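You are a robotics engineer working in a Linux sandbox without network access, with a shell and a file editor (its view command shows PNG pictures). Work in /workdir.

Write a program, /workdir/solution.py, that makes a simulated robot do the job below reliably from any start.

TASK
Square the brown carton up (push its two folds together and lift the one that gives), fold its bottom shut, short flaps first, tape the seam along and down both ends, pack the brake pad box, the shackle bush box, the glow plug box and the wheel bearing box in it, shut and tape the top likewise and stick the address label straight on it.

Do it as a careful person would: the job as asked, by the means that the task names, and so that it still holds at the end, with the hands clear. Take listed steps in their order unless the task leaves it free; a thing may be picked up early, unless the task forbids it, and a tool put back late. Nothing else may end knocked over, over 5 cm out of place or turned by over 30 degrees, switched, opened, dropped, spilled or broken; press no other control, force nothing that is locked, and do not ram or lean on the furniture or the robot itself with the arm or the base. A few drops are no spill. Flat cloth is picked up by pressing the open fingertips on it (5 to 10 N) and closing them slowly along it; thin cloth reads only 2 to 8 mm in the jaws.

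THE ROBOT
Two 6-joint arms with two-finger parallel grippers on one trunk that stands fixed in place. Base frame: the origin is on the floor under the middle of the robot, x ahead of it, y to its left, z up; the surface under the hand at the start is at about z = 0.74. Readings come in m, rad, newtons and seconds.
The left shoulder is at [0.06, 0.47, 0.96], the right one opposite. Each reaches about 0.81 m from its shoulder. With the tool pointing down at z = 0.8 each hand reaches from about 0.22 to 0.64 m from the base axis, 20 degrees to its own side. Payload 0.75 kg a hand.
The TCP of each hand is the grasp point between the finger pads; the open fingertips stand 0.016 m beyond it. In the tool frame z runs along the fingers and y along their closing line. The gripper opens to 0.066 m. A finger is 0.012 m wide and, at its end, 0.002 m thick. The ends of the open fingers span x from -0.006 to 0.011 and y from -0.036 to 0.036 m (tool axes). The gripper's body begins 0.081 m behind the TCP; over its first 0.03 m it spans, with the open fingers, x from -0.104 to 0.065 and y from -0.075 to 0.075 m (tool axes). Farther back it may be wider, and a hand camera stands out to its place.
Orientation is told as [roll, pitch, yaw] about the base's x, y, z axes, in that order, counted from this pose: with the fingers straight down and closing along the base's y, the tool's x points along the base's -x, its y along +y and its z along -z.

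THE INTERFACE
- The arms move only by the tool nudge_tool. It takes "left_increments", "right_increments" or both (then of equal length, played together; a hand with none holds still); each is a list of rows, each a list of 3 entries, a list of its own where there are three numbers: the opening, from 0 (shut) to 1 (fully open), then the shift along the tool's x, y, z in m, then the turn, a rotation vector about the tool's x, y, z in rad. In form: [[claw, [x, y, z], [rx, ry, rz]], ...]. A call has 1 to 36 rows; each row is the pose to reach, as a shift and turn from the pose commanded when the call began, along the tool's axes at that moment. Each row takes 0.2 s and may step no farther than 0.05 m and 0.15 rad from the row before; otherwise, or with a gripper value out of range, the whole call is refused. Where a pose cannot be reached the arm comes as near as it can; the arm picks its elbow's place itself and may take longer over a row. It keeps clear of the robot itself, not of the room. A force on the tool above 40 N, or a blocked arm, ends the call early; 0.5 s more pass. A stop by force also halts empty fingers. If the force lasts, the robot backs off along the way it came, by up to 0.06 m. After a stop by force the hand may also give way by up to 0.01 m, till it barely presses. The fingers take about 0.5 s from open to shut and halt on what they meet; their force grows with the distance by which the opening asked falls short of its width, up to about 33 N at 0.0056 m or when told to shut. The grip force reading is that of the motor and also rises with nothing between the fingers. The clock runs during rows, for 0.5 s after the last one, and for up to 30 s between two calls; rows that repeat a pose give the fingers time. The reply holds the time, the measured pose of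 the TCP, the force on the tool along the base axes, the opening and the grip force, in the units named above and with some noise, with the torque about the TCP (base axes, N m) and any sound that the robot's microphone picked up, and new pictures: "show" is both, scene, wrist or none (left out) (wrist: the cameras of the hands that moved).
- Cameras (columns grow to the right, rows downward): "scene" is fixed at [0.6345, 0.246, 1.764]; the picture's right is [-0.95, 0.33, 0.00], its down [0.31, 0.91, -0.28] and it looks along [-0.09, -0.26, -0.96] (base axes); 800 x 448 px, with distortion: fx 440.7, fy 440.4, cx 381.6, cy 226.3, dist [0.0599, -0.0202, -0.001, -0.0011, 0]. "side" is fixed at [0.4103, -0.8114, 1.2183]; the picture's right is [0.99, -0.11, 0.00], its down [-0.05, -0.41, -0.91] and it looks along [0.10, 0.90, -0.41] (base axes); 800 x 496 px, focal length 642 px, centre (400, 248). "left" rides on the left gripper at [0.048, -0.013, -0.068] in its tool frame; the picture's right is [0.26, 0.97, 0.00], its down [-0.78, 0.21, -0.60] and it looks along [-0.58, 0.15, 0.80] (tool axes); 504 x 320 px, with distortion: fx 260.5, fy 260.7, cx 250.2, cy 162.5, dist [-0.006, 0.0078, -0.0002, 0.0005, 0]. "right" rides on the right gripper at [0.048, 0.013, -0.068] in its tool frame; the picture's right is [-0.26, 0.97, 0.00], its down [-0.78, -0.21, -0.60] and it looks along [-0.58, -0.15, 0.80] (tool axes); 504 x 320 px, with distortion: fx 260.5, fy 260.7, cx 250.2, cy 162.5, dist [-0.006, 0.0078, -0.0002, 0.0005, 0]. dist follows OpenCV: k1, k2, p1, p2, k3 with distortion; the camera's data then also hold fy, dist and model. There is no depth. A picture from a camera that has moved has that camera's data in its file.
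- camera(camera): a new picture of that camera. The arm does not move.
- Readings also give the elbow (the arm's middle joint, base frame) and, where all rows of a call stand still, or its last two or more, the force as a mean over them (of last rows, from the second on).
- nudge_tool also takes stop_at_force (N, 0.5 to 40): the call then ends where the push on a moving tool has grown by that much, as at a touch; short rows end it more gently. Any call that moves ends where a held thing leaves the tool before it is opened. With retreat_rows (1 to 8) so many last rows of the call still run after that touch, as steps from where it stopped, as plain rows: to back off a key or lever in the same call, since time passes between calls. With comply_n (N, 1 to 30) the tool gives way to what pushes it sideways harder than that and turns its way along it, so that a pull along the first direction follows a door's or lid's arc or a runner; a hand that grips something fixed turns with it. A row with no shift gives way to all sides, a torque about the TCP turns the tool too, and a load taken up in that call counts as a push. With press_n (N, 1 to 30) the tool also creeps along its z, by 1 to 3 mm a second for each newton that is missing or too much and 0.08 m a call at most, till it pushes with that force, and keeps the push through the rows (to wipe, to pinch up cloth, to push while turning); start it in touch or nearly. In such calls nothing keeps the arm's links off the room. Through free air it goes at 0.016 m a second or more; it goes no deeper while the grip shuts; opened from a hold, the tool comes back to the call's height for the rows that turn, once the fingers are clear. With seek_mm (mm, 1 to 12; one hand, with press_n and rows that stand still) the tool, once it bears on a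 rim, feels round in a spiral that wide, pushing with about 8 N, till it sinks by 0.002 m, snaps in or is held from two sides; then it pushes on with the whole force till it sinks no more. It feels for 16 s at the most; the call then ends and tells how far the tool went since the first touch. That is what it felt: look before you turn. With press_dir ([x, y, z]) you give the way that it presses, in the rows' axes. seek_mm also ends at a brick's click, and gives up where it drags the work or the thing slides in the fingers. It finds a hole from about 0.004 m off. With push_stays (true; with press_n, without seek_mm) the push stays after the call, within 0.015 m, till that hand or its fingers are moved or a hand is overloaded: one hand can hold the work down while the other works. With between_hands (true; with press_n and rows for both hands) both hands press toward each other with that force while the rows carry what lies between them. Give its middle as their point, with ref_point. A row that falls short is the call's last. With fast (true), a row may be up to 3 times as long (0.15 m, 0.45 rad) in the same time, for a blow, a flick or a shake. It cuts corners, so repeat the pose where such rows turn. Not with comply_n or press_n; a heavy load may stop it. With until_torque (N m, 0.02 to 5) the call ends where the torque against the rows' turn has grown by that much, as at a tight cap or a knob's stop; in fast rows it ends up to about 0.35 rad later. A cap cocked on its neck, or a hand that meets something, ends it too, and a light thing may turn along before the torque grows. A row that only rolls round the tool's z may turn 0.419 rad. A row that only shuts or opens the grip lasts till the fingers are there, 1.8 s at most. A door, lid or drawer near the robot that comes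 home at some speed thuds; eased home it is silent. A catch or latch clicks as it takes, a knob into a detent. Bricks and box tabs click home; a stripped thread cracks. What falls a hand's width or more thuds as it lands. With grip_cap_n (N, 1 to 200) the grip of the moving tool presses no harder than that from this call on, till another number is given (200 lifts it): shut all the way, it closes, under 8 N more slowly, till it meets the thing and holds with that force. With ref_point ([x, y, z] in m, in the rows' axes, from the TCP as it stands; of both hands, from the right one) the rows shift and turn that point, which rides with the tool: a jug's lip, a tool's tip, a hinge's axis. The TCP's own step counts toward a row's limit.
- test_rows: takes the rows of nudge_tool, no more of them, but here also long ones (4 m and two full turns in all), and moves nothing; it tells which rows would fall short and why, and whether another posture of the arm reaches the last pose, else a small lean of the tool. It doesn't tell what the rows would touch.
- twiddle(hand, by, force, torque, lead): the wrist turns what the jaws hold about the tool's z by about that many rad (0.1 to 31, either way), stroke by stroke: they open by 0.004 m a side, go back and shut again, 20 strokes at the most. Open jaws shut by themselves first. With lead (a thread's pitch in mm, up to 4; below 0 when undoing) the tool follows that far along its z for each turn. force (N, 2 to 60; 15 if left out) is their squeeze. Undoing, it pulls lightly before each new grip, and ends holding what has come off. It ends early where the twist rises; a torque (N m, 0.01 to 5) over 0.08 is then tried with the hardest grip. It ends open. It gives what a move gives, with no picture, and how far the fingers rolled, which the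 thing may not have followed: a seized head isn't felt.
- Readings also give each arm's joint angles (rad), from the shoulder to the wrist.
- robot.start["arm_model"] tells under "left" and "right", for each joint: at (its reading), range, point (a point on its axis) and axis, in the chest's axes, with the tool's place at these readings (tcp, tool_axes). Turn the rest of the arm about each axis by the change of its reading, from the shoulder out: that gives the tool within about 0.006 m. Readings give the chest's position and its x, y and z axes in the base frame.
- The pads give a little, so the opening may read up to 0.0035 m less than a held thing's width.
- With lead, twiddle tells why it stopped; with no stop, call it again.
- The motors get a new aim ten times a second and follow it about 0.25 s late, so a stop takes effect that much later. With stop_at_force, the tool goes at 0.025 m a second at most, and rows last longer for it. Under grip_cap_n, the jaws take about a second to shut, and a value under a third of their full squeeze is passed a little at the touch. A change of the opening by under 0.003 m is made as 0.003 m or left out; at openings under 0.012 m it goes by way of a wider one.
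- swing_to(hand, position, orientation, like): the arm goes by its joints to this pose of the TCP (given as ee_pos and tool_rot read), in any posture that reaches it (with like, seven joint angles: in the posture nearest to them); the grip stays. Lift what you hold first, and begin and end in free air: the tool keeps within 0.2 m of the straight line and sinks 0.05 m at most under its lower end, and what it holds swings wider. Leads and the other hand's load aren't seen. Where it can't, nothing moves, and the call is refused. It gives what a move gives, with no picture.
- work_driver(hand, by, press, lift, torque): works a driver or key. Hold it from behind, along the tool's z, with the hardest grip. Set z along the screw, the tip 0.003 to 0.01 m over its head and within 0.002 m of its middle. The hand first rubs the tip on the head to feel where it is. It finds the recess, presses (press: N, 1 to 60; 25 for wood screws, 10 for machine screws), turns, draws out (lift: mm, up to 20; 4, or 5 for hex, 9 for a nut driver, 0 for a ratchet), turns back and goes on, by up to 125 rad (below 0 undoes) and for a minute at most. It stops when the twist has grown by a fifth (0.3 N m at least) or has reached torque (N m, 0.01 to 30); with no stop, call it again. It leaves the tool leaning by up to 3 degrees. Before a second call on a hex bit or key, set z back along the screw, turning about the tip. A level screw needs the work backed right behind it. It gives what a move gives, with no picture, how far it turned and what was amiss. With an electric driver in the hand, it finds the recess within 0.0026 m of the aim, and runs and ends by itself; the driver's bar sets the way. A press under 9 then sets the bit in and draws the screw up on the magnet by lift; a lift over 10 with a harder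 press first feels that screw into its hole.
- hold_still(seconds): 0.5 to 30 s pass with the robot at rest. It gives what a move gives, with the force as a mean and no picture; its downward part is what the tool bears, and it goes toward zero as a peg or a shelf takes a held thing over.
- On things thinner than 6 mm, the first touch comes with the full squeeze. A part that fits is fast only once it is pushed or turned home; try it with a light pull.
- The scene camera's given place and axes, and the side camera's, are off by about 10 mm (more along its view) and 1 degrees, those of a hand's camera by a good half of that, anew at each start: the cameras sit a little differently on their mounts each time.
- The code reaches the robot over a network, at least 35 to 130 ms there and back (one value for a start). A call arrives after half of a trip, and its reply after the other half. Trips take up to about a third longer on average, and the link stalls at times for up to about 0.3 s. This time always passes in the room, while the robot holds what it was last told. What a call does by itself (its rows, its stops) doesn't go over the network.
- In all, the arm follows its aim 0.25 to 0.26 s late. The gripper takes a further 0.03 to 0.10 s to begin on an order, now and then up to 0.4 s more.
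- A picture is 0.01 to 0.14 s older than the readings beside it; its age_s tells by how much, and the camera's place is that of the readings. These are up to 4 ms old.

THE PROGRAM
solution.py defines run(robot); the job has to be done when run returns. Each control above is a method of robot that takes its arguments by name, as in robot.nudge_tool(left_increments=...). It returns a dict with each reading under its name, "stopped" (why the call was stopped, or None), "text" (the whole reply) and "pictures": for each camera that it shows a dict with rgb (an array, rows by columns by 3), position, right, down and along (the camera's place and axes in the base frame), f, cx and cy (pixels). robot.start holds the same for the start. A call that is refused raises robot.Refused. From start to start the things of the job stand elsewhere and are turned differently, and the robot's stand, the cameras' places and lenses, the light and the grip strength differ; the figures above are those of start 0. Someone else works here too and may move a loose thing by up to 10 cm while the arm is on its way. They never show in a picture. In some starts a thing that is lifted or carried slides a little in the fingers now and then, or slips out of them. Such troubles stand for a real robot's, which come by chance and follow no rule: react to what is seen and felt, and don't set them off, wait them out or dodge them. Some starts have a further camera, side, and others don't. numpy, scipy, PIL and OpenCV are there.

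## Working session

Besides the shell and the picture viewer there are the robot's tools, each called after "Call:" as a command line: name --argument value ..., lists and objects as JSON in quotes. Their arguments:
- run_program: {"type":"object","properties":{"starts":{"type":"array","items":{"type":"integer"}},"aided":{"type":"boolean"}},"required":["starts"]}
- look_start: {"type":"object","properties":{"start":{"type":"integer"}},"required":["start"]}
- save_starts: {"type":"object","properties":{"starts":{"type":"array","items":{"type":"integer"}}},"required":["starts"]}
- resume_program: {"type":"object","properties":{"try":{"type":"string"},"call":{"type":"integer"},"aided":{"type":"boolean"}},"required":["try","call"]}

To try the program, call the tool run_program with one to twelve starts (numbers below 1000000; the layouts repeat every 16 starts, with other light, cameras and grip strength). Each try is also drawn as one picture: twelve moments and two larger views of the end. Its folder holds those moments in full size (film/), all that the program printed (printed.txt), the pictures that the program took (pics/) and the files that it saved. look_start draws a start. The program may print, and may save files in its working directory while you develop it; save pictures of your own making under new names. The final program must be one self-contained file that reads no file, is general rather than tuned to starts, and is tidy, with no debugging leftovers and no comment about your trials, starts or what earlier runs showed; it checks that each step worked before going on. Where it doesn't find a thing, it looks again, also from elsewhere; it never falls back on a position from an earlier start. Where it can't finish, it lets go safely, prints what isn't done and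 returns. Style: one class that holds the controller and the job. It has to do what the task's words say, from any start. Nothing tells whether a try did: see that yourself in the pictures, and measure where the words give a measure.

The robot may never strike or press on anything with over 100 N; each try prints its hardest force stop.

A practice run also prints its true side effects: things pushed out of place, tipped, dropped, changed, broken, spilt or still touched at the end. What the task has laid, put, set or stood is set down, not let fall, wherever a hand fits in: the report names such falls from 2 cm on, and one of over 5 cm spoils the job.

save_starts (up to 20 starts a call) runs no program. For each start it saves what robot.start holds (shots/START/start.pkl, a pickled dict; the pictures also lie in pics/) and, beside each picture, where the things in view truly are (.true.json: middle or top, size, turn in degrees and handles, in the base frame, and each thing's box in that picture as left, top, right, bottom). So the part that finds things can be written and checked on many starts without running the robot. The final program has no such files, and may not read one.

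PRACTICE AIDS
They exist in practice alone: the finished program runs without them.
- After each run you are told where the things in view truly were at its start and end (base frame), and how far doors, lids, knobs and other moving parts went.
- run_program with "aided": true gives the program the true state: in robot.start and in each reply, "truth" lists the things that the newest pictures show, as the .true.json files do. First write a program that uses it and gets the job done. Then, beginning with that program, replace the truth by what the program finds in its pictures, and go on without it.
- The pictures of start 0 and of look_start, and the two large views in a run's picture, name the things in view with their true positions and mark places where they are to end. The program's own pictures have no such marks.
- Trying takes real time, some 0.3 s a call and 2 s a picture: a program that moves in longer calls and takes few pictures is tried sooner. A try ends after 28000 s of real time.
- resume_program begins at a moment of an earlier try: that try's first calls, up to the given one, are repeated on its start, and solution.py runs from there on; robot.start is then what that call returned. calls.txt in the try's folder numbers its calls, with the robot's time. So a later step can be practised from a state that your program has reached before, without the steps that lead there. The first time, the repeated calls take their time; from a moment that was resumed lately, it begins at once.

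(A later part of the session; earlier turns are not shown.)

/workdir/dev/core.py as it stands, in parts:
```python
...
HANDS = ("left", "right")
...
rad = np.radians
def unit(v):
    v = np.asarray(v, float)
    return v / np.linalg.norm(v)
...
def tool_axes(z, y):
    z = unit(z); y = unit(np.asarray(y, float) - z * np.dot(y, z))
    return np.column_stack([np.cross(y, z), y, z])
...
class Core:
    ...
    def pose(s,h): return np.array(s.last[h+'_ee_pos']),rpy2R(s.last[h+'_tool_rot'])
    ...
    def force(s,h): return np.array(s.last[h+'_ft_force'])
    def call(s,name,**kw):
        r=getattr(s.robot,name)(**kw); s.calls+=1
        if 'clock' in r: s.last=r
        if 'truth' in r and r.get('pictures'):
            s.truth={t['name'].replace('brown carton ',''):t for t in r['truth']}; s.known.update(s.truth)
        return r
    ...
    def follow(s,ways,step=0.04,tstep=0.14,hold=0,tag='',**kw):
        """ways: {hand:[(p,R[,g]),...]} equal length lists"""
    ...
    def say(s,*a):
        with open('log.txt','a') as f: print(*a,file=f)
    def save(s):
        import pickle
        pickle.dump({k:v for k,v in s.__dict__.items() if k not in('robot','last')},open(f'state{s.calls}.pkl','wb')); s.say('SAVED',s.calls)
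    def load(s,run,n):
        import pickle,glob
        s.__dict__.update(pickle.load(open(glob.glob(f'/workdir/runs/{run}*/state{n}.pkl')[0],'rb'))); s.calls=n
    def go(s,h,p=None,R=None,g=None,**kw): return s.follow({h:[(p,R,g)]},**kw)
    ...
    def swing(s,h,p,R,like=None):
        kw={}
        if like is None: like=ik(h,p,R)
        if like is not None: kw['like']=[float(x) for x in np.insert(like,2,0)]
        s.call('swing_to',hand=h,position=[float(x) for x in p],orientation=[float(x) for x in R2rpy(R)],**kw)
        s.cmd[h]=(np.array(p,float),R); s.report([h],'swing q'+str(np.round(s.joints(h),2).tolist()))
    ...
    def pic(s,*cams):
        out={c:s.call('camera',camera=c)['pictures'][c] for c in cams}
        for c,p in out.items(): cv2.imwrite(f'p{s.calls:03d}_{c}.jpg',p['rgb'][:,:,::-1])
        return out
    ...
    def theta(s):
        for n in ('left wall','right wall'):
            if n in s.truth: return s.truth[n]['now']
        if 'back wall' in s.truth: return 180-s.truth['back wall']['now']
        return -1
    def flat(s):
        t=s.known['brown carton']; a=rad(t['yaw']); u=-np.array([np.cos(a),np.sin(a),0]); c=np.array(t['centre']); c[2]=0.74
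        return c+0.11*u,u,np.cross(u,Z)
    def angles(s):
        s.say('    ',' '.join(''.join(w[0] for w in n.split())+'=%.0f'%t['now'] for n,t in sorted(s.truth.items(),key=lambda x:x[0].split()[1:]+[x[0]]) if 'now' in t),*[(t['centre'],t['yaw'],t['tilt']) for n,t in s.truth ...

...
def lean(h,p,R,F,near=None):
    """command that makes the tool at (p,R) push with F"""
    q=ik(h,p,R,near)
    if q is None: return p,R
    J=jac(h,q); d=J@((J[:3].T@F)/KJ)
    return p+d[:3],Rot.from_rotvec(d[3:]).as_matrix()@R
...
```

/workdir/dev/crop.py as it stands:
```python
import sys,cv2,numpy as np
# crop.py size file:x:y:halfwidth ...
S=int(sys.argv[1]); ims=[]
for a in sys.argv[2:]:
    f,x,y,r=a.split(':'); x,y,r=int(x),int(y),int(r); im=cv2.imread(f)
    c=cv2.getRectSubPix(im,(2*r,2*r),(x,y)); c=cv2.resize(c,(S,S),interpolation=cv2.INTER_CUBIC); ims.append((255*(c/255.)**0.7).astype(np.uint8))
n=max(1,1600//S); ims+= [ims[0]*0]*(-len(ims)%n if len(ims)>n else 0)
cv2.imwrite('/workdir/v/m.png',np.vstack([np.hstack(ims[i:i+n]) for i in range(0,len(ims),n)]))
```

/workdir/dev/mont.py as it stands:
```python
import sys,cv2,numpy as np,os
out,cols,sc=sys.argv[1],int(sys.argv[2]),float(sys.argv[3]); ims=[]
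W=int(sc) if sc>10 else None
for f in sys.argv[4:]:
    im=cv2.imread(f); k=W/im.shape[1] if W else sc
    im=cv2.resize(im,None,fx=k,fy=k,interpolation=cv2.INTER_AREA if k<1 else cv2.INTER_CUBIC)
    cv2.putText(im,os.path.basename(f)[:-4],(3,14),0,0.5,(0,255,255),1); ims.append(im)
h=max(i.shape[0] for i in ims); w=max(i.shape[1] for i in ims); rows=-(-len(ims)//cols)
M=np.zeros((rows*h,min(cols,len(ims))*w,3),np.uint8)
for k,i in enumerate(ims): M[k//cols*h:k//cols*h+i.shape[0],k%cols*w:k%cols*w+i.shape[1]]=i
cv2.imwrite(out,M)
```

```bash
cd /workdir; D=$(ls -d runs/* | tail -1); grep -n RES $D/log.txt | head -3; sed -n '10,22p' $D/log.txt | cut -c1-230; echo; tail -14 $D/log.txt | cut -c1-230; rm -f v/m.png; python3 dev/mont.py v/m.png 3 520 $D/film/0[1359]*.png $D/film/1*.png
```

```text
9:RES n 23 w 5 0.0 h 2.6 -2.3 1.0 F 19 theta 9.7 24.0 -25.0
11:RES  after 2.0
21:RES n 23 w 20 0.0 h 2.1 11.3 -2.0 F None theta 2.0 3.0 -1.0
14 t16  l:[0.452, 0.108, 0.788] e[-5, -3, -10] F[6, -5, -4] o0.0000 r:[0.447, -0.292, 0.786] e[-5, 5, -9] F[2, 1, -4] o0.0000
RES  after 2.0
16 t17  l:[0.456, 0.106, 0.794] e[-6, -3, -1] F[-4, 4, 1] o0.0000 r:[0.453, -0.296, 0.79] e[-1, 3, -5] F[6, 1, -3] o0.0000
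17 t19  l:[0.456, 0.107, 0.757] e[-3, -3, 11] F[-14, 12, 19] o0.0000 r:[0.454, -0.286, 0.766] e[2, 15, 18] F[-8, 1, 22] o0.0000
18 t21  l:[0.448, 0.082, 0.757] e[0, -1, 3] F[-5, 4, 3] o0.0000 r:[0.446, -0.276, 0.764] e[-4, 0, -4] F[-2, -1, -1] o0.0000
19 t23  l:[0.436, 0.067, 0.757] e[1, 2, -1] F[-4, 4, 2] o0.0000 r:[0.439, -0.257, 0.786] e[-1, 0, -5] F[5, 2, -2] o0.0000
21 t24  l:[0.432, 0.06, 0.759] e[2, 3, -1] F[-5, 4, 2] o0.0000 r:[0.436, -0.252, 0.786] e[-2, -1, -6] F[2, 0, -3] o0.0000
23 t25  l:[0.426, 0.052, 0.761] e[1, 3, -1] F[-3, 4, 1] o0.0000 r:[0.431, -0.244, 0.786] e[-4, -1, -6] F[-1, -1, -3] o0.0000
25 t27  l:[0.423, 0.043, 0.765] e[3, 2, 1] F[-3, 3, 2] o0.0000 r:[0.43, -0.237, 0.788] e[-3, -1, -5] F[-2, -2, 0] o0.0000
27 t28  l:[0.416, 0.035, 0.766] e[1, 2, 0] F[-4, 4, 1] o0.0000 r:[0.427, -0.229, 0.789] e[-4, 0, -5] F[0, 0, -1] o0.0000
29 t29  l:[0.413, 0.027, 0.769] e[3, 2, 0] F[-4, 4, 3] o0.0000 r:[0.424, -0.224, 0.79] e[-4, -1, -4] F[-2, -1, -2] o0.0000
RES n 23 w 20 0.0 h 2.1 11.3 -2.0 F None theta 2.0 3.0 -1.0
31 t32  l:[0.447, 0.096, 0.788] e[-1, 2, -9] F[5, -6, -3] o0.0000 r:[0.441, -0.283, 0.796] e[-5, 4, -8] F[1, 1, -3] o0.0000

RES  after 2.0
135 t129  l:[0.43, 0.086, 0.793] e[-1, -1, -2] F[6, -6, -3] o0.0000 r:[0.476, -0.318, 0.799] e[2, 1, 5] F[1, 0, 2] o0.0000
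136 t131  l:[0.43, 0.087, 0.757] e[1, -3, 11] F[-2, 2, 4] o0.0000 r:[0.469, -0.32, 0.754] e[-3, 1, 7] F[-9, -4, 15] o0.0000
137 t133  l:[0.429, 0.087, 0.757] e[0, -2, 5] F[1, 0, 0] o0.0000 r:[0.469, -0.32, 0.755] e[-5, -1, -7] F[4, 1, -4] o0.0000
138 t134  l:[0.427, 0.071, 0.762] e[4, 6, 7] F[-6, 9, 6] o0.0000 r:[0.468, -0.305, 0.756] e[0, -10, -4] F[-1, -5, 1] o0.0000
139 t136  l:[0.428, 0.069, 0.764] e[11, 12, 0] F[0, 5, 2] o0.0000 r:[0.468, -0.303, 0.773] e[7, -19, -8] F[6, -6, -4] o0.0000
141 t137  l:[0.411, 0.05, 0.766] e[-3, 0, 0] F[-3, 2, 0] o0.0000 r:[0.454, -0.278, 0.775] e[-4, -2, -7] F[0, 0, -2] o0.0000
143 t139  l:[0.411, 0.046, 0.769] e[1, 3, 0] F[-2, 1, 0] o0.0000 r:[0.452, -0.274, 0.775] e[-3, -6, -7] F[0, 0, -3] o0.0000
145 t140  l:[0.406, 0.04, 0.77] e[0, 3, -1] F[-2, 1, -1] o0.0000 r:[0.449, -0.266, 0.776] e[-3, -5, -7] F[-1, -1, -3] o0.0000
147 t141  l:[0.403, 0.032, 0.774] e[1, 2, 0] F[-2, 3, -1] o0.0000 r:[0.446, -0.258, 0.777] e[-3, -6, -7] F[0, 0, -2] o0.0000
149 t143  l:[0.4, 0.026, 0.776] e[2, 3, 1] F[-1, 3, 0] o0.0000 r:[0.444, -0.251, 0.778] e[-3, -6, -6] F[0, 0, -2] o0.0000
RES n 23 n 27 0.004 h 2.5 -0.1 1.3 F None theta 2.0 3.0 0.0
151 t145  l:[0.425, 0.081, 0.799] e[-1, -2, -4] F[4, -4, -3] o0.0000 r:[0.467, -0.316, 0.788] e[-2, 1, -7] F[4, 0, -3] o0.0000
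RES  after 2.0
```

View /workdir/v/m.png

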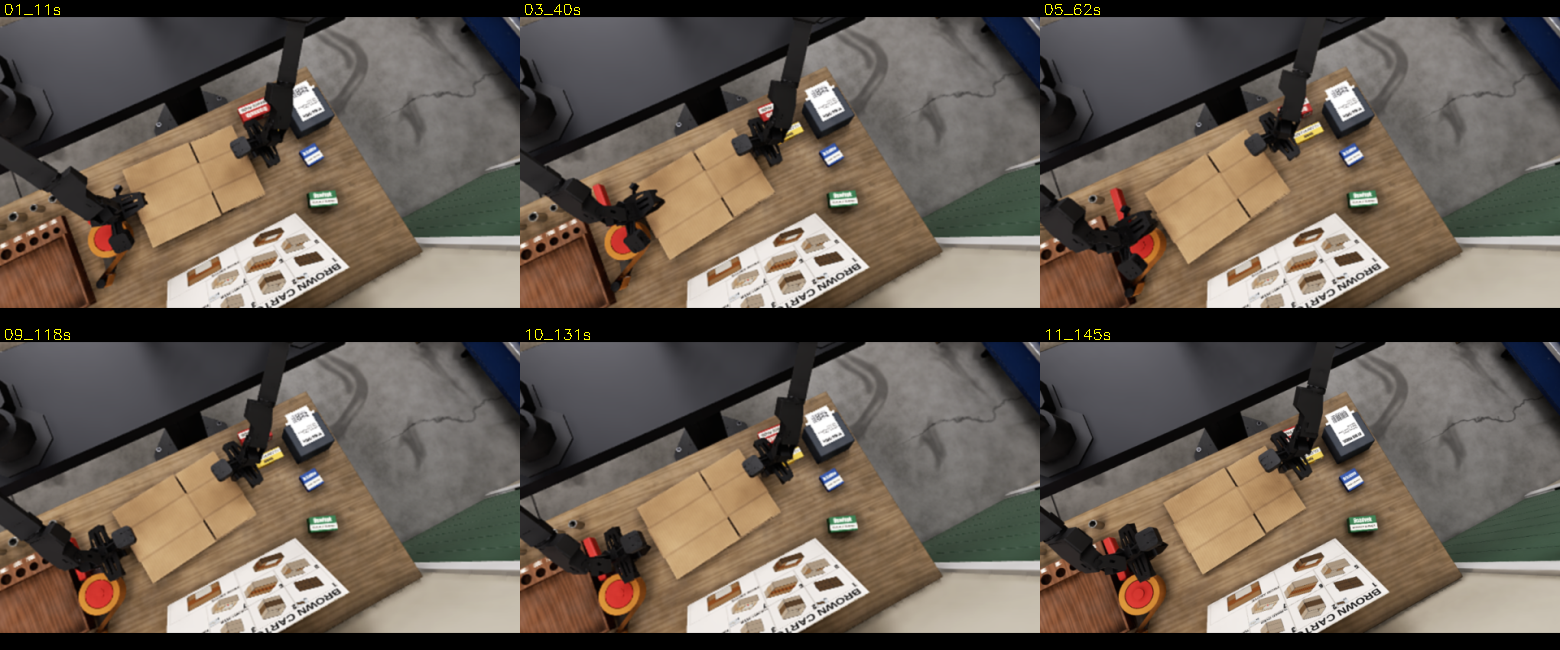

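```bash
cd /workdir; cat > solution.py <<'E'
import sys; sys.path.insert(0,'/workdir/dev')
from steps import *
import pickle
def run(robot):
    b=Core(robot); c=robot.start['pictures']['side']
    P=np.array(c['position'])+0.22*np.array(c['along']); out=[]
    b.go('right',g=0.0)
    for k,(y,g) in enumerate(((np.array(c['along']),0),(np.array(c['right']),0),(np.array(c['right']),0.4))):
        R=tool_axes(np.array(c['down']),y)
        b.swing('right',P,R); b.go('right',g=g,hold=3)
        p=b.pic('side')['side']; cv2.imwrite(f'f{k}.png',p['rgb'][:,:,::-1])
E
```

```text
(no output)
```

Call:
run_program --starts '[0]'

```text
start 0: the program ran to its end; ended at 10 s after 10 calls; force stops 0; side effects: none; picture: runs/026_start0/film.png
truly, at the start (base frame, m): brown carton middle [0.443, -0.035, 0.742], turned -93.0 degrees; brake pad box middle [0.378, 0.154, 0.759], turned -174.0 degrees; brown carton inside top [0.398, -0.033, 0.818], turned -93.0 degrees; shackle bush box middle [0.668, 0.313, 0.76], turned -154.0 degrees; glow plug box middle [0.472, 0.165, 0.752], turned -85.0 degrees; wheel bearing box middle [0.551, 0.189, 0.751], turned 22.0 degrees; address label middle [0.443, 0.309, 0.815], turned -83.0 degrees; label feeder middle [0.469, 0.312, 0.777], turned -83.0 degrees; brown carton back bottom flap middle [0.346, -0.18, 0.751], turned to 0.0 degrees (shut 90.0, open 0.0); brown carton front bottom flap middle [0.354, -0.03, 0.742], turned to 0.0 degrees (shut 90.0, open 0.0); brown carton left bottom flap middle [0.36, 0.004, 0.748], turned to 0.0 degrees (shut 90.0, open 0.0); brown carton right bottom flap middle [0.349, -0.215, 0.744], turned to -0.0 degrees (shut 90.0, open 0.0); brown carton back wall middle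 [0.435, -0.185, 0.751], turned to 178.0 degrees (shut 90.0, open 0.0); brown carton left wall middle [0.445, 0.0, 0.748], turned to 2.0 degrees (shut 90.0, open 0.0); brown carton right wall middle [0.433, -0.22, 0.744], turned to 2.0 degrees (shut 90.0, open 0.0); brown carton back top flap middle [0.524, -0.189, 0.751], turned to 0.0 degrees (shut 90.0, open 0.0)
truly, at the end (base frame, m): brown carton middle [0.443, -0.035, 0.742], turned -93.0 degrees; brake pad box middle [0.378, 0.154, 0.759], turned -174.0 degrees; brown carton inside top [0.398, -0.033, 0.818], turned -93.0 degrees; shackle bush box middle [0.668, 0.313, 0.76], turned -154.0 degrees; glow plug box middle [0.472, 0.165, 0.752], turned -85.0 degrees; wheel bearing box middle [0.551, 0.189, 0.751], turned 22.0 degrees; address label middle [0.443, 0.309, 0.815], turned -83.0 degrees; label feeder middle [0.469, 0.312, 0.777], turned -83.0 degrees; nineteen millimetre socket middle [0.367, -0.591, 0.761], turned -90.0 degrees; thirteen millimetre socket middle [0.367, -0.647, 0.759], turned -90.0 degrees; fifteen millimetre socket middle [0.367, -0.535, 0.76], turned -90.0 degrees; brown carton left bottom flap middle [0.36, 0.004, 0.748], turned to 0.0 degrees (shut 90.0, open 0.0); brown carton left wall middle [0.445, 0.0, 0.748], turned to 2.0 degrees (shut 90.0, open 0.0); call-out tray middle [0.552, -0.627, 0.76], turned -90.0 degrees; seventeen millimetre socket middle [0.367, -0.479, 0.76], turned -90.0 degrees; eleven millimetre socket middle [0.367, -0.759, 0.758], turned -90.0 degrees
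truly, parts that move: brown carton back bottom flap turns from 90 (shut) to 0 (open) degrees: 0 at the start, 0 to 0 on the way, 0 at the end; brown carton front bottom flap turns from 90 (shut) to 0 (open) degrees: 0 at the start, 0 to 0 on the way, 0 at the end; brown carton left bottom flap turns from 90 (shut) to 0 (open) degrees: 0 at the start, 0 to 0 on the way, 0 at the end; brown carton right bottom flap turns from 90 (shut) to 0 (open) degrees: -0 at the start, -0 to -0 on the way, -0 at the end; brown carton back wall turns from 90 (shut) to 0 (open) degrees: 178 at the start, 178 to 178 on the way, 178 at the end; brown carton left wall turns from 90 (shut) to 0 (open) degrees: 2 at the start, 2 to 2 on the way, 2 at the end; brown carton right wall turns from 90 (shut) to 0 (open) degrees: 2 at the start, 2 to 2 on the way, 2 at the end; brown carton back top flap turns from 90 (shut) to 0 (open) degrees: 0 at the start, 0 to 0 on the way, 0 at the end
```

```bash
cd /workdir; D=$(ls -d runs/* | tail -1); cat $D/log.txt; python3 dev/crop.py 530 $D/f0.png:400:170:170 $D/f1.png:400:170:170 $D/f2.png:400:170:170
```

```text
1 t1  r:[0.335, -0.11, 1.034] e[0, 0, 0] F[2, 2, 1] o0.0000
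2 t3 swing q[-0.16, 0.13, 1.27, -0.42, 1.73, -0.12] r:[0.436, -0.611, 1.116] e[4, 1, -11] F[7, -1, 3] o0.0000
3 t4  r:[0.436, -0.611, 1.116] e[4, 1, -11] F[6, -1, 2] o0.0000
5 t6 swing q[-0.16, 0.13, 1.28, -0.43, 1.73, 1.44] r:[0.435, -0.612, 1.116] e[3, 1, -11] F[4, -2, 1] o0.0000
6 t8  r:[0.435, -0.612, 1.117] e[3, 1, -11] F[3, -2, 2] o0.0000
8 t9 swing q[-0.16, 0.13, 1.28, -0.43, 1.73, 1.44] r:[0.435, -0.612, 1.117] e[3, 1, -11] F[4, 0, 1] o0.0000
9 t10  r:[0.435, -0.612, 1.117] e[2, 0, -10] F[5, 0, 1] o0.0261
```

View /workdir/v/m.png

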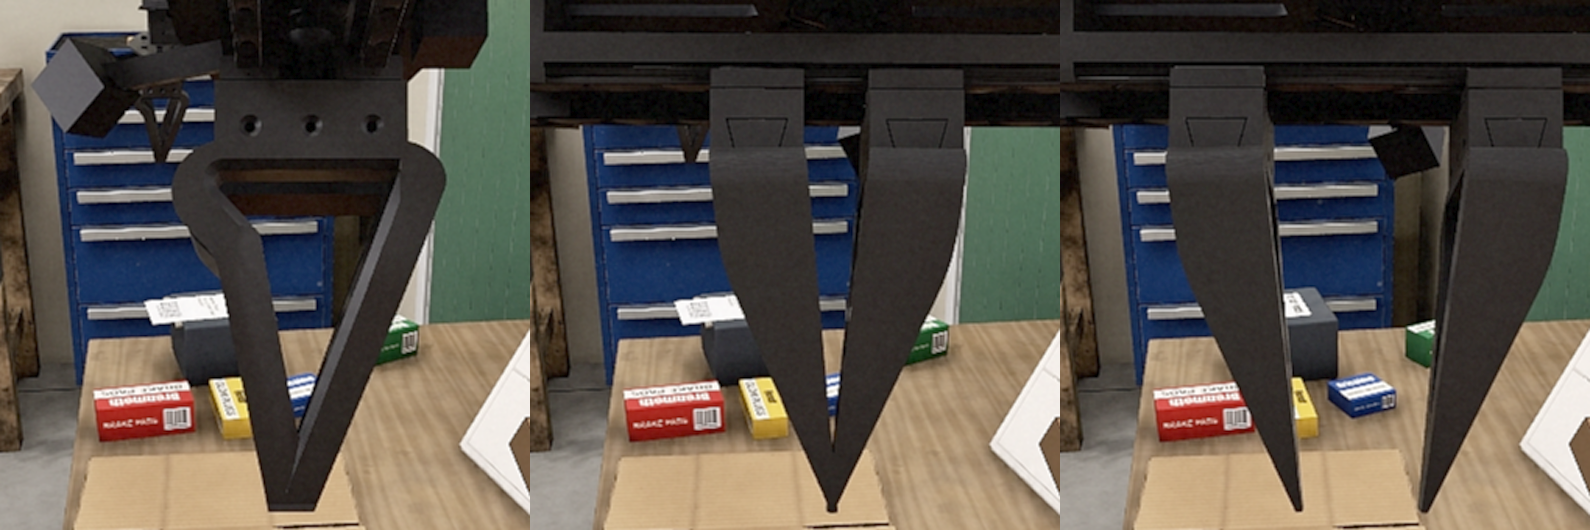

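```bash
cd /workdir; cat > solution.py <<'E'
import sys; sys.path.insert(0,'/workdir/dev')
from steps import *
def run(robot):
    b=Core(robot); b.grip={h:0 for h in HANDS}
    T=np.array([0.0095,0,0.016])
    def tip(h): p,R=b.pose(h); return p+R@T
    def trial(tl,tr,lift=0.025):
        LF,u,v=b.flat(); LF=LF-0.02*v; RF=LF-0.37*u
        RL=tool_axes(-Z*np.cos(rad(tl))-u*np.sin(rad(tl)),-v); RR=tool_axes(-Z*np.cos(rad(tr))+u*np.sin(rad(tr)),v)
        def do(*ps,step=0.01,hold=2):
            w={'left':[],'right':[]}
            for l,r,F,dn,dr in ps:
                d=unit(l-r); w['left'].append((*lean('left',l-RL@T,RL,-F*u-dn*Z),0)); w['right'].append((*lean('right',r-RR@T,RR,F*d-dr*Z),0))
            b.follow(w,step=step,hold=hold)
        do((LF+0.01*u+0.06*Z,RF-0.01*u+0.06*Z,0,0,0),step=0.04,hold=0)
        do((LF+0.01*u-0.002*Z,RF-0.01*u-0.004*Z,0,3,3))
        hl=tip('left')[2]-0.74; hr=tip('right')[2]-0.74
        do((LF+(hl-0.002)*Z,RF+(hr-0.001)*Z,7,6,2))
        l0=tip('left'); r0=tip('right')
        res=None
        for F in (7,10,13,16,19,22):
            do((l0-0.001*Z,r0+lift*Z+0.002*u,F,4,0)); b.call('camera',camera='left'); 
            if b.theta()<0: b.call('camera',camera='side')
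            if b.theta()>4 or b.last['stopped']: res=F; break
        b.say('RES',tl,tr,'h',round(hl*1000,1),round(hr*1000,1),round((l0[2]-0.74-hl)*1000,1),round((r0[2]-0.74-hr)*1000,1),'F',res,'theta',b.theta(),np.round(b.force('left')@u),np.round(b.force('right')@u))
        do((l0,r0+0.002*Z,3,0,0),(l0+0.012*u,r0-0.012*u,0,0,0),(l0+0.012*u+0.04*Z,r0-0.012*u+0.04*Z,0,0,0),step=0.02,hold=0)
        b.call('camera',camera='side')
    for a in ((15,0),(15,5),(15,-5),(10,0),(20,0),(15,9)): trial(*a)
E
python3 - <<'E'
import json,glob,numpy as np
for s in range(16):
    T={}
    for f in glob.glob(f'/workdir/shots/{s}/pics/*.true.json'):
        d=json.load(open(f))
        for t in (d if isinstance(d,list) else d.get('things',d)): T[t['name']]=t
    t=T['brown carton']; a=np.radians(t['yaw']); u=-np.array([np.cos(a),np.sin(a),0]); v=np.cross(u,[0,0,1]); LF=np.array(t['centre'])+0.11*u
    o=f"{s} LF {LF[0]:.2f},{LF[1]:.2f} yaw {t['yaw']:.0f}"
    for n in ('label feeder','address label','brake pad box','shackle bush box','glow plug box','wheel bearing box','red tape gun'):
        if n in T:
            d=np.array(T[n]['centre'])-LF; o+=f" | {n.split()[0 if n[0]!='r' else 2][:5]} {d@u-(0 if n[0]!='r' else -0.37):.2f},{d@v:.2f}"
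    print(o)
E
```

```text
0 LF 0.45,0.07 yaw -93 | label 0.24,0.01 | addre 0.23,-0.02 | brake 0.08,-0.07 | shack 0.25,0.21 | glow 0.09,0.02 | wheel 0.12,0.10Traceback (most recent call last):
  File "<stdin>", line 7, in <module>
KeyError: 'brown carton'
```

Call:
run_program --starts '[12]' --aided true

```text
start 12: the program ran to its end; ended at 93 s after 94 calls; force stops 0; side effects: none; picture: runs/027_start12/film.png
truly, at the start (base frame, m): brown carton middle [0.455, -0.025, 0.742], turned -90.0 degrees; brake pad box middle [0.33, 0.177, 0.759], turned -94.0 degrees; brown carton inside top [0.41, -0.025, 0.818], turned -90.0 degrees; shackle bush box middle [0.678, 0.224, 0.76], turned 68.0 degrees; glow plug box middle [0.415, 0.177, 0.752], turned -91.0 degrees; wheel bearing box middle [0.542, 0.268, 0.751], turned 94.0 degrees; address label middle [0.39, 0.317, 0.815], turned -90.0 degrees; brown carton front bottom flap middle [0.366, -0.025, 0.742], turned to 0.0 degrees (shut 90.0, open 0.0); brown carton left bottom flap middle [0.37, 0.01, 0.748], turned to 0.0 degrees (shut 90.0, open 0.0); brown carton back bottom flap middle [0.366, -0.175, 0.751], turned to 0.0 degrees (shut 90.0, open 0.0); brown carton left wall middle [0.455, 0.01, 0.748], turned to 2.0 degrees (shut 90.0, open 0.0); brown carton back wall middle [0.455, -0.175, 0.751], turned to 178.0 degrees (shut 90.0, open 0.0); brown carton right bottom flap middle [0.37, -0.21, 0.744], turned to -0.0 degrees (shut 90.0, open 0.0); brown carton right wall middle [0.455, -0.21, 0.744], turned to 2.0 degrees (shut 90.0, open 0.0); brown carton left top flap middle [0.54, 0.01, 0.748], turned to 0.0 degrees (shut 90.0, open 0.0); brown carton front top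 flap middle [0.544, -0.025, 0.742], turned to 0.0 degrees (shut 90.0, open 0.0)
truly, at the end (base frame, m): brown carton middle [0.477, -0.007, 0.742], turned -94.0 degrees; brake pad box middle [0.33, 0.177, 0.759], turned -94.0 degrees; brown carton inside top [0.433, -0.004, 0.818], turned -94.0 degrees; shackle bush box middle [0.678, 0.224, 0.76], turned 68.0 degrees; glow plug box middle [0.414, 0.18, 0.752], turned -91.0 degrees; wheel bearing box middle [0.542, 0.268, 0.751], turned 94.0 degrees; address label middle [0.39, 0.317, 0.815], turned -90.0 degrees; brown carton right wall middle [0.464, -0.192, 0.744], turned to 2.0 degrees (shut 90.0, open 0.0); brown carton left wall middle [0.48, 0.028, 0.748], turned to 2.0 degrees (shut 90.0, open 0.0); red tape gun middle [0.459, -0.381, 0.769], turned 2.0 degrees; brown carton left bottom flap middle [0.395, 0.034, 0.748], turned to 0.0 degrees (shut 90.0, open 0.0); brown carton right bottom flap middle [0.379, -0.186, 0.744], turned to -0.0 degrees (shut 90.0, open 0.0); brown carton back wall middle [0.466, -0.157, 0.751], turned to 178.0 degrees (shut 90.0, open 0.0); brown carton back bottom flap middle [0.378, -0.15, 0.751], turned to 0.0 degrees (shut 90.0, open 0.0); brown carton front bottom flap middle [0.389, -0.001, 0.742], turned to 0.1 degrees (shut 90.0, open 0.0); brown carton left top flap middle [0.565, 0.022, 0.748], turned to 0.0 degrees (shut 90.0, open 0.0)
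truly, parts that move: brown carton front bottom flap turns from 90 (shut) to 0 (open) degrees: 0 at the start, 0 to 0.1 on the way, 0.1 at the end; brown carton left bottom flap turns from 90 (shut) to 0 (open) degrees: 0 at the start, 0 to 0 on the way, 0 at the end; brown carton back bottom flap turns from 90 (shut) to 0 (open) degrees: 0 at the start, 0 to 0 on the way, 0 at the end; brown carton left wall turns from 90 (shut) to 0 (open) degrees: 2 at the start, 2 to 10.1 on the way, 2 at the end; brown carton back wall turns from 90 (shut) to 0 (open) degrees: 178 at the start, 169.9 to 178 on the way, 178 at the end; brown carton right bottom flap turns from 90 (shut) to 0 (open) degrees: -0 at the start, -0 to -0 on the way, -0 at the end; brown carton right wall turns from 90 (shut) to 0 (open) degrees: 2 at the start, 2 to 10.1 on the way, 2 at the end; brown carton left top flap turns from 90 (shut) to 0 (open) degrees: 0 at the start, 0 to 0 on the way, 0 at the end
```

```bash
cd /workdir; D=$(ls -d runs/* | tail -1); grep RES $D/log.txt
```

```text
RES 15 0 h 2.2 -1.3 -0.3 -0.2 F 19 theta 10.1 24.0 -24.0
RES 15 5 h 2.0 2.5 -0.0 -0.9 F None theta 2.0 29.0 -27.0
RES 15 -5 h 2.2 -1.4 -0.2 0.4 F 22 theta 9.7 30.0 -26.0
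RES 10 0 h 1.4 -1.3 0.1 0.3 F 16 theta 9.5 22.0 -17.0
RES 20 0 h 5.7 -1.4 -2.5 -0.1 F 19 theta 9.7 27.0 -23.0
RES 15 9 h 2.1 -0.8 -0.0 0.2 F None theta 2.0 31.0 -28.0
```

```bash
cd /workdir; cat > dev/steps.py <<'E'
from core import *
T=np.array([0.005,0,0.016])
def tip(b,h,T=T): p,R=b.pose(h); return p+R@T
def open_up(b,LF,u,v):
    LF=LF-0.01*v; RF=LF-0.37*u; b.grip={h:0 for h in HANDS}; T=np.array([0.0095,0,0.016])
    def do(*ps,step=0.01,hold=2,pic=False):
        w={'left':[],'right':[]}
        for l,r,F,dn,dr,tl,tr in ps:
            RL=tool_axes(-Z*np.cos(rad(tl))-u*np.sin(rad(tl)),-v); RR=tool_axes(-Z*np.cos(rad(tr))+u*np.sin(rad(tr)),v)
            d=unit(l-r); w['left'].append((*lean('left',l-RL@T,RL,-F*u-dn*Z),0)); w['right'].append((*lean('right',r-RR@T,RR,F*d-dr*Z),0))
        b.follow(w,step=step,hold=hold)
        if pic: b.pic('side'); b.angles()
    do((LF+0.01*u+0.08*Z,RF-0.01*u+0.08*Z,0,0,0,10,-4),step=0.04,hold=0)
    do((LF+0.01*u-0.002*Z,RF-0.01*u-0.004*Z,0,3,3,10,-4))
    hl=tip(b,'left',T)[2]-0.74; hr=tip(b,'right',T)[2]-0.74
    do((LF+(hl-0.002)*Z,RF+(hr-0.001)*Z,7,6,2,10,-4))
    l0=tip(b,'left',T); r0=tip(b,'right',T); b.say(np.round(l0-LF,4),np.round(r0-RF,4))
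    def arc(th,F,tl=10,tr=0,sh=0): return (l0-0.001*Z-sh*u,r0-sh*u+0.15*(u*(1-np.cos(rad(th)))+Z*(np.sin(rad(th))-0.035)),F,4,0,tl,tr)
    do(arc(12,10,10,-4),arc(12,21,10,-4),arc(12,21,10,-2),arc(12,21,10,0),arc(12,21,10,2),arc(12,21,10,4),arc(12,15,10,-2),pic=True)
    if b.theta()<4: return None
    do(arc(22,10,10,-3),arc(30,7,10,-3),arc(40,5,10,-3),arc(48,3,10,-3),pic=True)
    return do,arc
def squeeze_pose(h,c,u,w,tau=35,g=1.0):
    s=1 if h=='left' else -1
    z=-s*u*np.cos(rad(tau))-w*np.sin(rad(tau)); R=tool_axes(z,np.cross(z,-w))
    return c-R@np.array([0,0,0.016]),R,g
E
cat > solution.py <<'E'
import sys; sys.path.insert(0,'/workdir/dev')
from steps import *
def run(robot):
    b=Core(robot); LF,u,v=b.flat()
    do,arc=open_up(b,LF,u,v); b.save()
    LF,u,v=b.flat(); b.LF=LF
    p,R=b.pose('left')
    b.follow({'left':[(p+0.012*u,R),(p+0.015*u+0.06*Z,R)]},step=0.015); b.pic('side'); b.angles(); b.save()
    w=unit(Z-v)
    b.follow({'left':[(p+0.03*u+0.12*Z,R)]})
    b.swing('left',*squeeze_pose('left',LF+0.02*u+0.13*Z,u,w)[:2])
    b.follow({'left':[squeeze_pose('left',LF+0.003*u+0.075*Z,u,w)]},hold=1); b.pic('side'); b.angles(); b.save()
    p,R=b.pose('right')
    b.follow({'right':[(p-0.025*u-0.03*Z,R)]},step=0.01); b.pic('side'); b.angles()
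    b.follow({'right':[(p-0.04*u-0.055*Z,R)]},step=0.01); b.pic('side'); b.angles()
    b.follow({'right':[(p-0.06*u-0.065*Z,R)]},step=0.01); b.pic('side'); b.angles(); b.save()
E
cat > dev/show.sh <<'E'
#!/bin/bash
# show.sh [cols width]: log and montage of the last run
D=$(ls -d /workdir/runs/* | tail -1); cut -c1-${W:-200} $D/log.txt | grep -v "${V:-^XXX}"; rm -f /workdir/v/m.png; python3 /workdir/dev/mont.py /workdir/v/m.png ${1:-3} ${2:-520} $D/p[0-9]*.jpg
E
chmod +x dev/show.sh
```

```text
(no output)
```

Call:
run_program --starts '[12]' --aided true

```text
start 12: the program ran to its end; ended at 27 s after 19 calls; force stops 0; side effects: none; picture: runs/028_start12/film.png
truly, at the start (base frame, m): brown carton middle [0.455, -0.025, 0.742], turned -90.0 degrees; brake pad box middle [0.33, 0.177, 0.759], turned -94.0 degrees; brown carton inside top [0.41, -0.025, 0.818], turned -90.0 degrees; shackle bush box middle [0.678, 0.224, 0.76], turned 68.0 degrees; glow plug box middle [0.415, 0.177, 0.752], turned -91.0 degrees; wheel bearing box middle [0.542, 0.268, 0.751], turned 94.0 degrees; address label middle [0.39, 0.317, 0.815], turned -90.0 degrees; brown carton front bottom flap middle [0.366, -0.025, 0.742], turned to 0.0 degrees (shut 90.0, open 0.0); brown carton left bottom flap middle [0.37, 0.01, 0.748], turned to 0.0 degrees (shut 90.0, open 0.0); brown carton back bottom flap middle [0.366, -0.175, 0.751], turned to 0.0 degrees (shut 90.0, open 0.0); brown carton left wall middle [0.455, 0.01, 0.748], turned to 2.0 degrees (shut 90.0, open 0.0); brown carton back wall middle [0.455, -0.175, 0.751], turned to 178.0 degrees (shut 90.0, open 0.0); brown carton right bottom flap middle [0.37, -0.21, 0.744], turned to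 -0.0 degrees (shut 90.0, open 0.0); brown carton right wall middle [0.455, -0.21, 0.744], turned to 2.0 degrees (shut 90.0, open 0.0); brown carton left top flap middle [0.54, 0.01, 0.748], turned to 0.0 degrees (shut 90.0, open 0.0); brown carton front top flap middle [0.544, -0.025, 0.742], turned to 0.0 degrees (shut 90.0, open 0.0)
truly, at the end (base frame, m): brown carton middle [0.501, 0.006, 0.754], turned -107.0 degrees; brake pad box middle [0.33, 0.177, 0.759], turned -94.0 degrees; brown carton inside top [0.456, 0.01, 0.831], turned -107.0 degrees; shackle bush box middle [0.678, 0.224, 0.76], turned 68.0 degrees; glow plug box middle [0.415, 0.177, 0.752], turned -91.0 degrees; wheel bearing box middle [0.542, 0.268, 0.751], turned 94.0 degrees; address label middle [0.39, 0.317, 0.815], turned -90.0 degrees; brown carton left bottom flap middle [0.43, 0.064, 0.777], turned to -0.2 degrees (shut 90.0, open 0.0); brown carton left wall middle [0.511, 0.039, 0.777], turned to 11.6 degrees (shut 90.0, open 0.0); red tape gun middle [0.459, -0.381, 0.769], turned 2.0 degrees; brown carton front bottom flap middle [0.416, 0.032, 0.755], turned to 1.0 degrees (shut 90.0, open 0.0); brown carton right wall middle [0.447, -0.171, 0.748], turned to 11.6 degrees (shut 90.0, open 0.0); brown carton right top flap middle [0.529, -0.195, 0.749], turned to 0.8 degrees (shut 90.0, open 0.0); brown carton back wall middle [0.457, -0.138, 0.771], turned to 168.4 degrees (shut 90.0, open 0.0); brown carton right bottom flap middle [0.366, -0.146, 0.749], turned to 0.7 degrees (shut 90.0, open 0.0); brown carton left top flap middle [0.592, 0.014, 0.777], turned to -0.1 degrees (shut 90.0, open 0.0)
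truly, parts that move: brown carton front bottom flap turns from 90 (shut) to 0 (open) degrees: 0 at the start, 0 to 1 on the way, 1 at the end; brown carton left bottom flap turns from 90 (shut) to 0 (open) degrees: 0 at the start, -0.2 to 0 on the way, -0.2 at the end; brown carton back bottom flap turns from 90 (shut) to 0 (open) degrees: 0 at the start, 0 to 0 on the way, 0 at the end; brown carton left wall turns from 90 (shut) to 0 (open) degrees: 2 at the start, 2 to 44.3 on the way, 11.6 at the end; brown carton back wall turns from 90 (shut) to 0 (open) degrees: 178 at the start, 135.7 to 178 on the way, 168.4 at the end; brown carton right bottom flap turns from 90 (shut) to 0 (open) degrees: -0 at the start, -0 to 0.7 on the way, 0.7 at the end; brown carton right wall turns from 90 (shut) to 0 (open) degrees: 2 at the start, 2 to 44.3 on the way, 11.6 at the end; brown carton left top flap turns from 90 (shut) to 0 (open) degrees: 0 at the start, -0.1 to 0 on the way, -0.1 at the end
```

```bash
/workdir/dev/show.sh 4 400
```

```text
1 t3  l:[0.442, 0.104, 0.835] e[-3, -3, 1] F[-6, 4, 1] o0.0000 r:[0.444, -0.298, 0.841] e[-1, 5, 4] F[0, 0, 2] o0.0000
2 t6  l:[0.443, 0.105, 0.756] e[0, -4, 8] F[-2, 2, 7] o0.0000 r:[0.443, -0.299, 0.755] e[0, 5, 5] F[-2, -1, 4] o0.0000
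3 t8  l:[0.45, 0.102, 0.755] e[20, 21, 6] F[-4, 14, 10] o0.0000 r:[0.441, -0.292, 0.755] e[2, -16, 0] F[-6, -12, 4] o0.0000
[0.0048 0.0054 0.0011] [-0.0038  0.0011 -0.0016]
4 t12  l:[0.45, 0.102, 0.755] e[27, 38, -3] F[-5, 20, 6] o0.0000 r:[0.442, -0.29, 0.78] e[10, -38, -4] F[-4, -19, 1] o0.0000
     bbf=0 lbf=0 rbf=-0 ltf=0 rtf=-0 bw=168 lw=12 rw=12 ([0.462, -0.024, 0.742], -91.0, 0)
6 t15  l:[0.451, 0.102, 0.755] e[8, 5, 5] F[2, 2, 9] o0.0000 r:[0.441, -0.254, 0.855] e[3, -19, -6] F[-1, -8, 1] o0.0000
     bbf=0 fbf=0 lbf=0 rbf=-0 ltf=0 rtf=-0 bw=136 lw=44 rw=44 ([0.461, -0.025, 0.742], -92.0, 0)
SAVED 7
8 t17  l:[0.451, 0.125, 0.799] e[0, 8, -16] F[1, 2, -5] o0.0000
     bbf=0 fbf=0 lbf=0 rbf=-0 ltf=0 rtf=-0 bw=138 lw=42 rw=42 ([0.458, 0.0, 0.773], -93.0, 7)
SAVED 9
10 t18  l:[0.452, 0.136, 0.862] e[0, 5, -13] F[2, 0, -3] o0.0000
11 t21 swing q[0.52, 0.52, 2.01, -1.0, -0.68, -0.29] l:[0.456, 0.118, 0.86] e[-3, 0, -17] F[4, -3, -4] o0.0000 heard: thud
12 t22  l:[0.456, 0.106, 0.814] e[-3, 5, -8] F[-2, 2, 3] o0.0661
     bbf=0 fbf=1 lbf=-0 rbf=1 btf=0 rtf=1 bw=168 lw=12 rw=12 ([0.501, 0.006, 0.754], -107.0, 7)
SAVED 13
14 t24  r:[0.434, -0.257, 0.833] e[1, 6, 6] F[1, 1, 2] o0.0000
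     fbf=1 lbf=-0 rbf=1 btf=0 rtf=1 bw=168 lw=12 rw=12 ([0.501, 0.006, 0.754], -107.0, 7)
16 t25  r:[0.434, -0.272, 0.807] e[0, 6, 5] F[1, 0, 1] o0.0000
     fbf=1 lbf=-0 rbf=1 btf=0 rtf=1 bw=168 lw=12 rw=12 ([0.501, 0.006, 0.754], -107.0, 7)
18 t27  r:[0.431, -0.292, 0.794] e[-1, 6, 3] F[2, 2, 1] o0.0000
     fbf=1 lbf=-0 rbf=1 ltf=-0 rtf=1 bw=168 lw=12 rw=12 ([0.501, 0.006, 0.754], -107.0, 7)
SAVED 19
```

View /workdir/v/m.png

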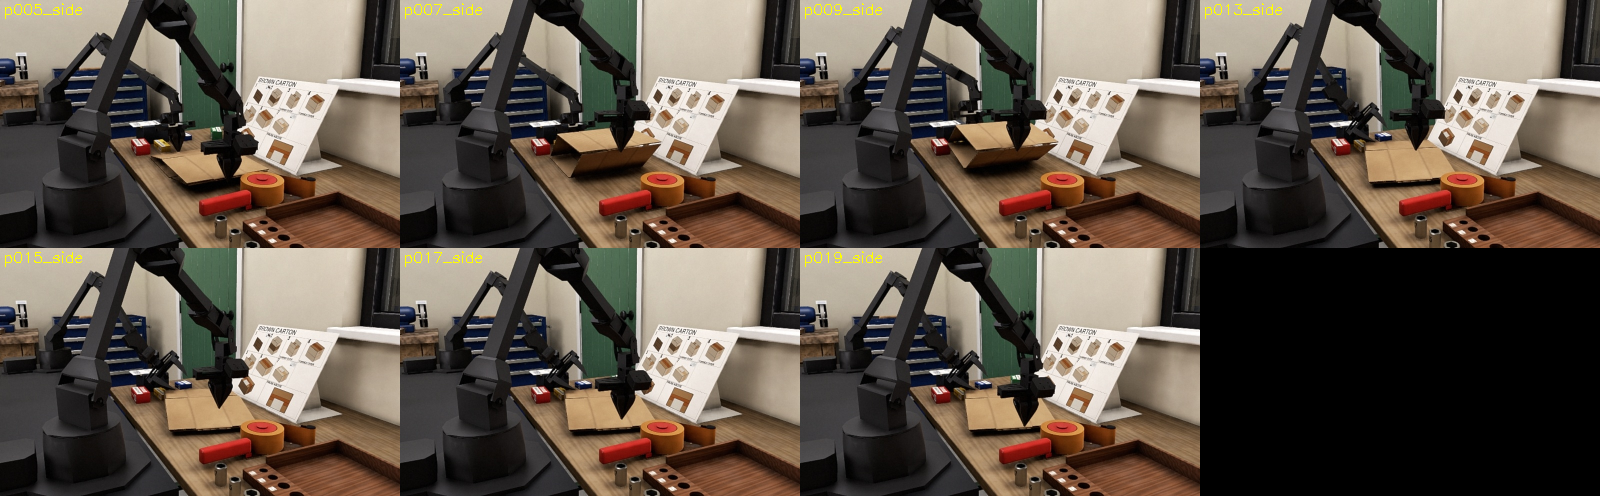

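```bash
cd /workdir; cat > dev/lay.py <<'E'
import json,glob,numpy as np
def truth(s):
    T={}
    for f in glob.glob(f'/workdir/shots/{s}/pics/*.true.json'):
        d=json.load(open(f))
        for t in (d if isinstance(d,list) else d.get('things',d)): T[t['name']]=t
    return T
def flat(T):
    if 'brown carton' in T:
        t=T['brown carton']; a=np.radians(t['yaw']); u=-np.array([np.cos(a),np.sin(a),0]); return np.array(t['centre'])+0.11*u,u
    l=np.array(T['brown carton left wall']['centre']); r=np.array(T['brown carton back wall']['centre']); u=(l-r)*[1,1,0]; u/=np.linalg.norm(u); return l+0.075*u,u
if __name__=='__main__':
    import cv2
    ims=[]
    for s in range(16):
        T=truth(s); LF,u=flat(T); v=np.cross(u,[0,0,1]); im=np.full((240,400,3),255,np.uint8)
        px=lambda p:(int((0.5-p[1])*330),int((0.85-p[0])*330))
        def rect(c,a,b,col): cv2.polylines(im,[np.array([px(c+i*a+j*b) for i,j in((1,1),(1,-1),(-1,-1),(-1,1))])],1,col,1,16)
        for y in np.arange(-0.6,0.5,0.1): cv2.line(im,px([0,y]),px([1,y]),(200,200,200) if abs(y)>.01 else (120,120,120))
        for x in np.arange(0.2,0.9,0.1): cv2.line(im,px([x,-1]),px([x,1]),(200,200,200) if abs(x-0.4)>.01 else (120,120,120))
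        rect(LF-0.185*u,0.185*u,0.125*v,(0,80,160))
        for n,t in T.items():
            if 'size' in t and 'centre' in t and not n.startswith('brown'):
                a=np.radians(t['yaw']); e=np.array([np.cos(a),np.sin(a),0]); rect(np.array(t['centre']),e*t['size'][0]/2,np.cross(e,[0,0,1])*t['size'][1]/2,(0,0,255) if 'gun' in n else (0,140,0) if 'box' in n else (0,0,0))
        cv2.putText(im,str(s),(3,15),0,0.5,(0,0,0)); ims.append(im)
    cv2.imwrite('/workdir/v/m.png',np.vstack([np.hstack(ims[i*4:i*4+4]) for i in range(4)]))
E
python3 dev/lay.py
```

```text
(no output)
```

View /workdir/v/m.png

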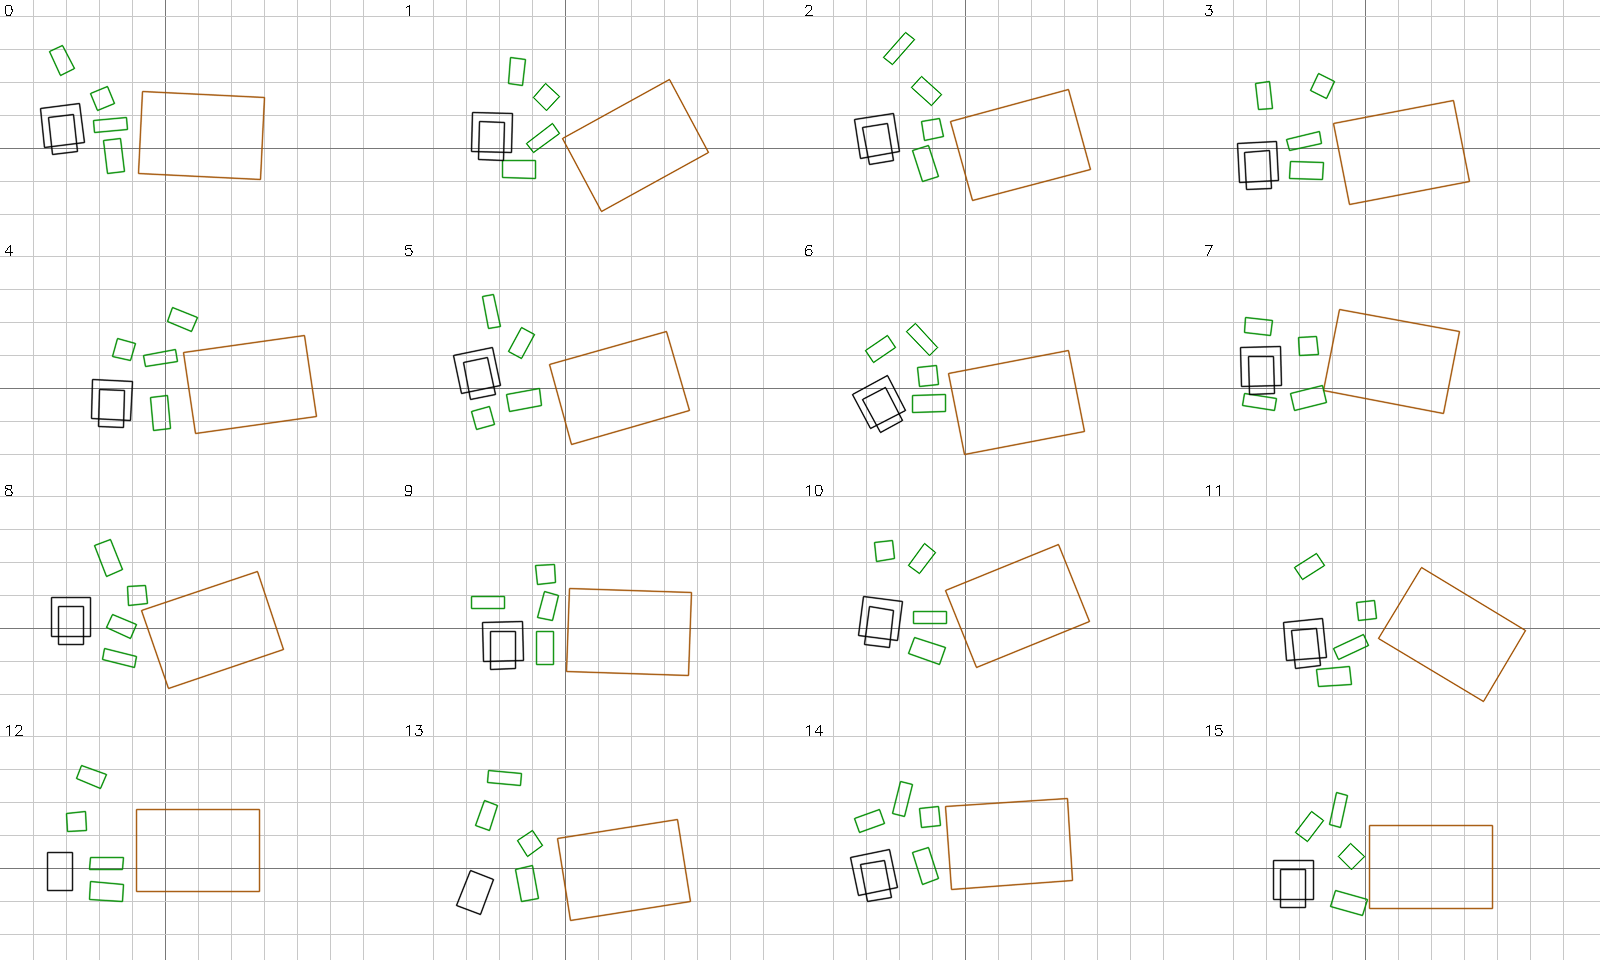

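```bash
cd /workdir; cat > solution.py <<'E'
import sys; sys.path.insert(0,'/workdir/dev')
from steps import *
def run(robot):
    b=Core(robot); b.load('028',7); LF,u,v=b.flat(); T=np.array([0.0095,0,0.016])
    l0=tip(b,'left',T); r0=tip(b,'right',T)-0.15*(u*(1-np.cos(rad(44)))+Z*(np.sin(rad(44))-0.035))
    def arc(th,F,tl=10,sh=0,out=0):
        RL=tool_axes(-Z*np.cos(rad(tl))-u*np.sin(rad(tl)),-v); RR=tool_axes(-Z,v)
        l=l0-sh*u; r=r0-(sh+out)*u+0.15*(u*(1-np.cos(rad(th)))+Z*(np.sin(rad(th))-0.035))
        return (*lean('left',l-RL@T,RL,-2*u-2*Z),0),(*lean('right',r-RR@T,RR,F*unit(l-r)),0)
    def do(*a,tag=''):
        w=[arc(*x) for x in a]; b.follow({'left':[x[0] for x in w],'right':[x[1] for x in w]},step=0.015,hold=1,tag=tag)
        b.call('camera',camera='side'); b.say('TH',tag,b.theta())
    def back(tl,sh): do(*[(t,0,tl,sh,0.012) for t in (60,45,30,15,8)],tag='back')
    do((30,0,10,0,0.012),(15,0,10,0,0.012),(8,0,10,0,0.012),tag='back from 44')
    do((20,2),(35,2),(44,2),tag='44'); b.call('hold_still',seconds=20)
    do((30,0,10,0,0.012),(15,0,10,0,0.012),(8,0,10,0,0.012),tag='back from 44 after 20 s')
    do((20,2),(35,2),(50,2,15),(62,2,20),tag='62'); back(20,0); b.pic('side'); b.save()
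    do((20,2,20),(35,2,20),(50,2,20),(62,2,20),tag='62'); b.call('hold_still',seconds=20); back(20,0); b.pic('side'); b.save()
E
```

```text
(no output)
```

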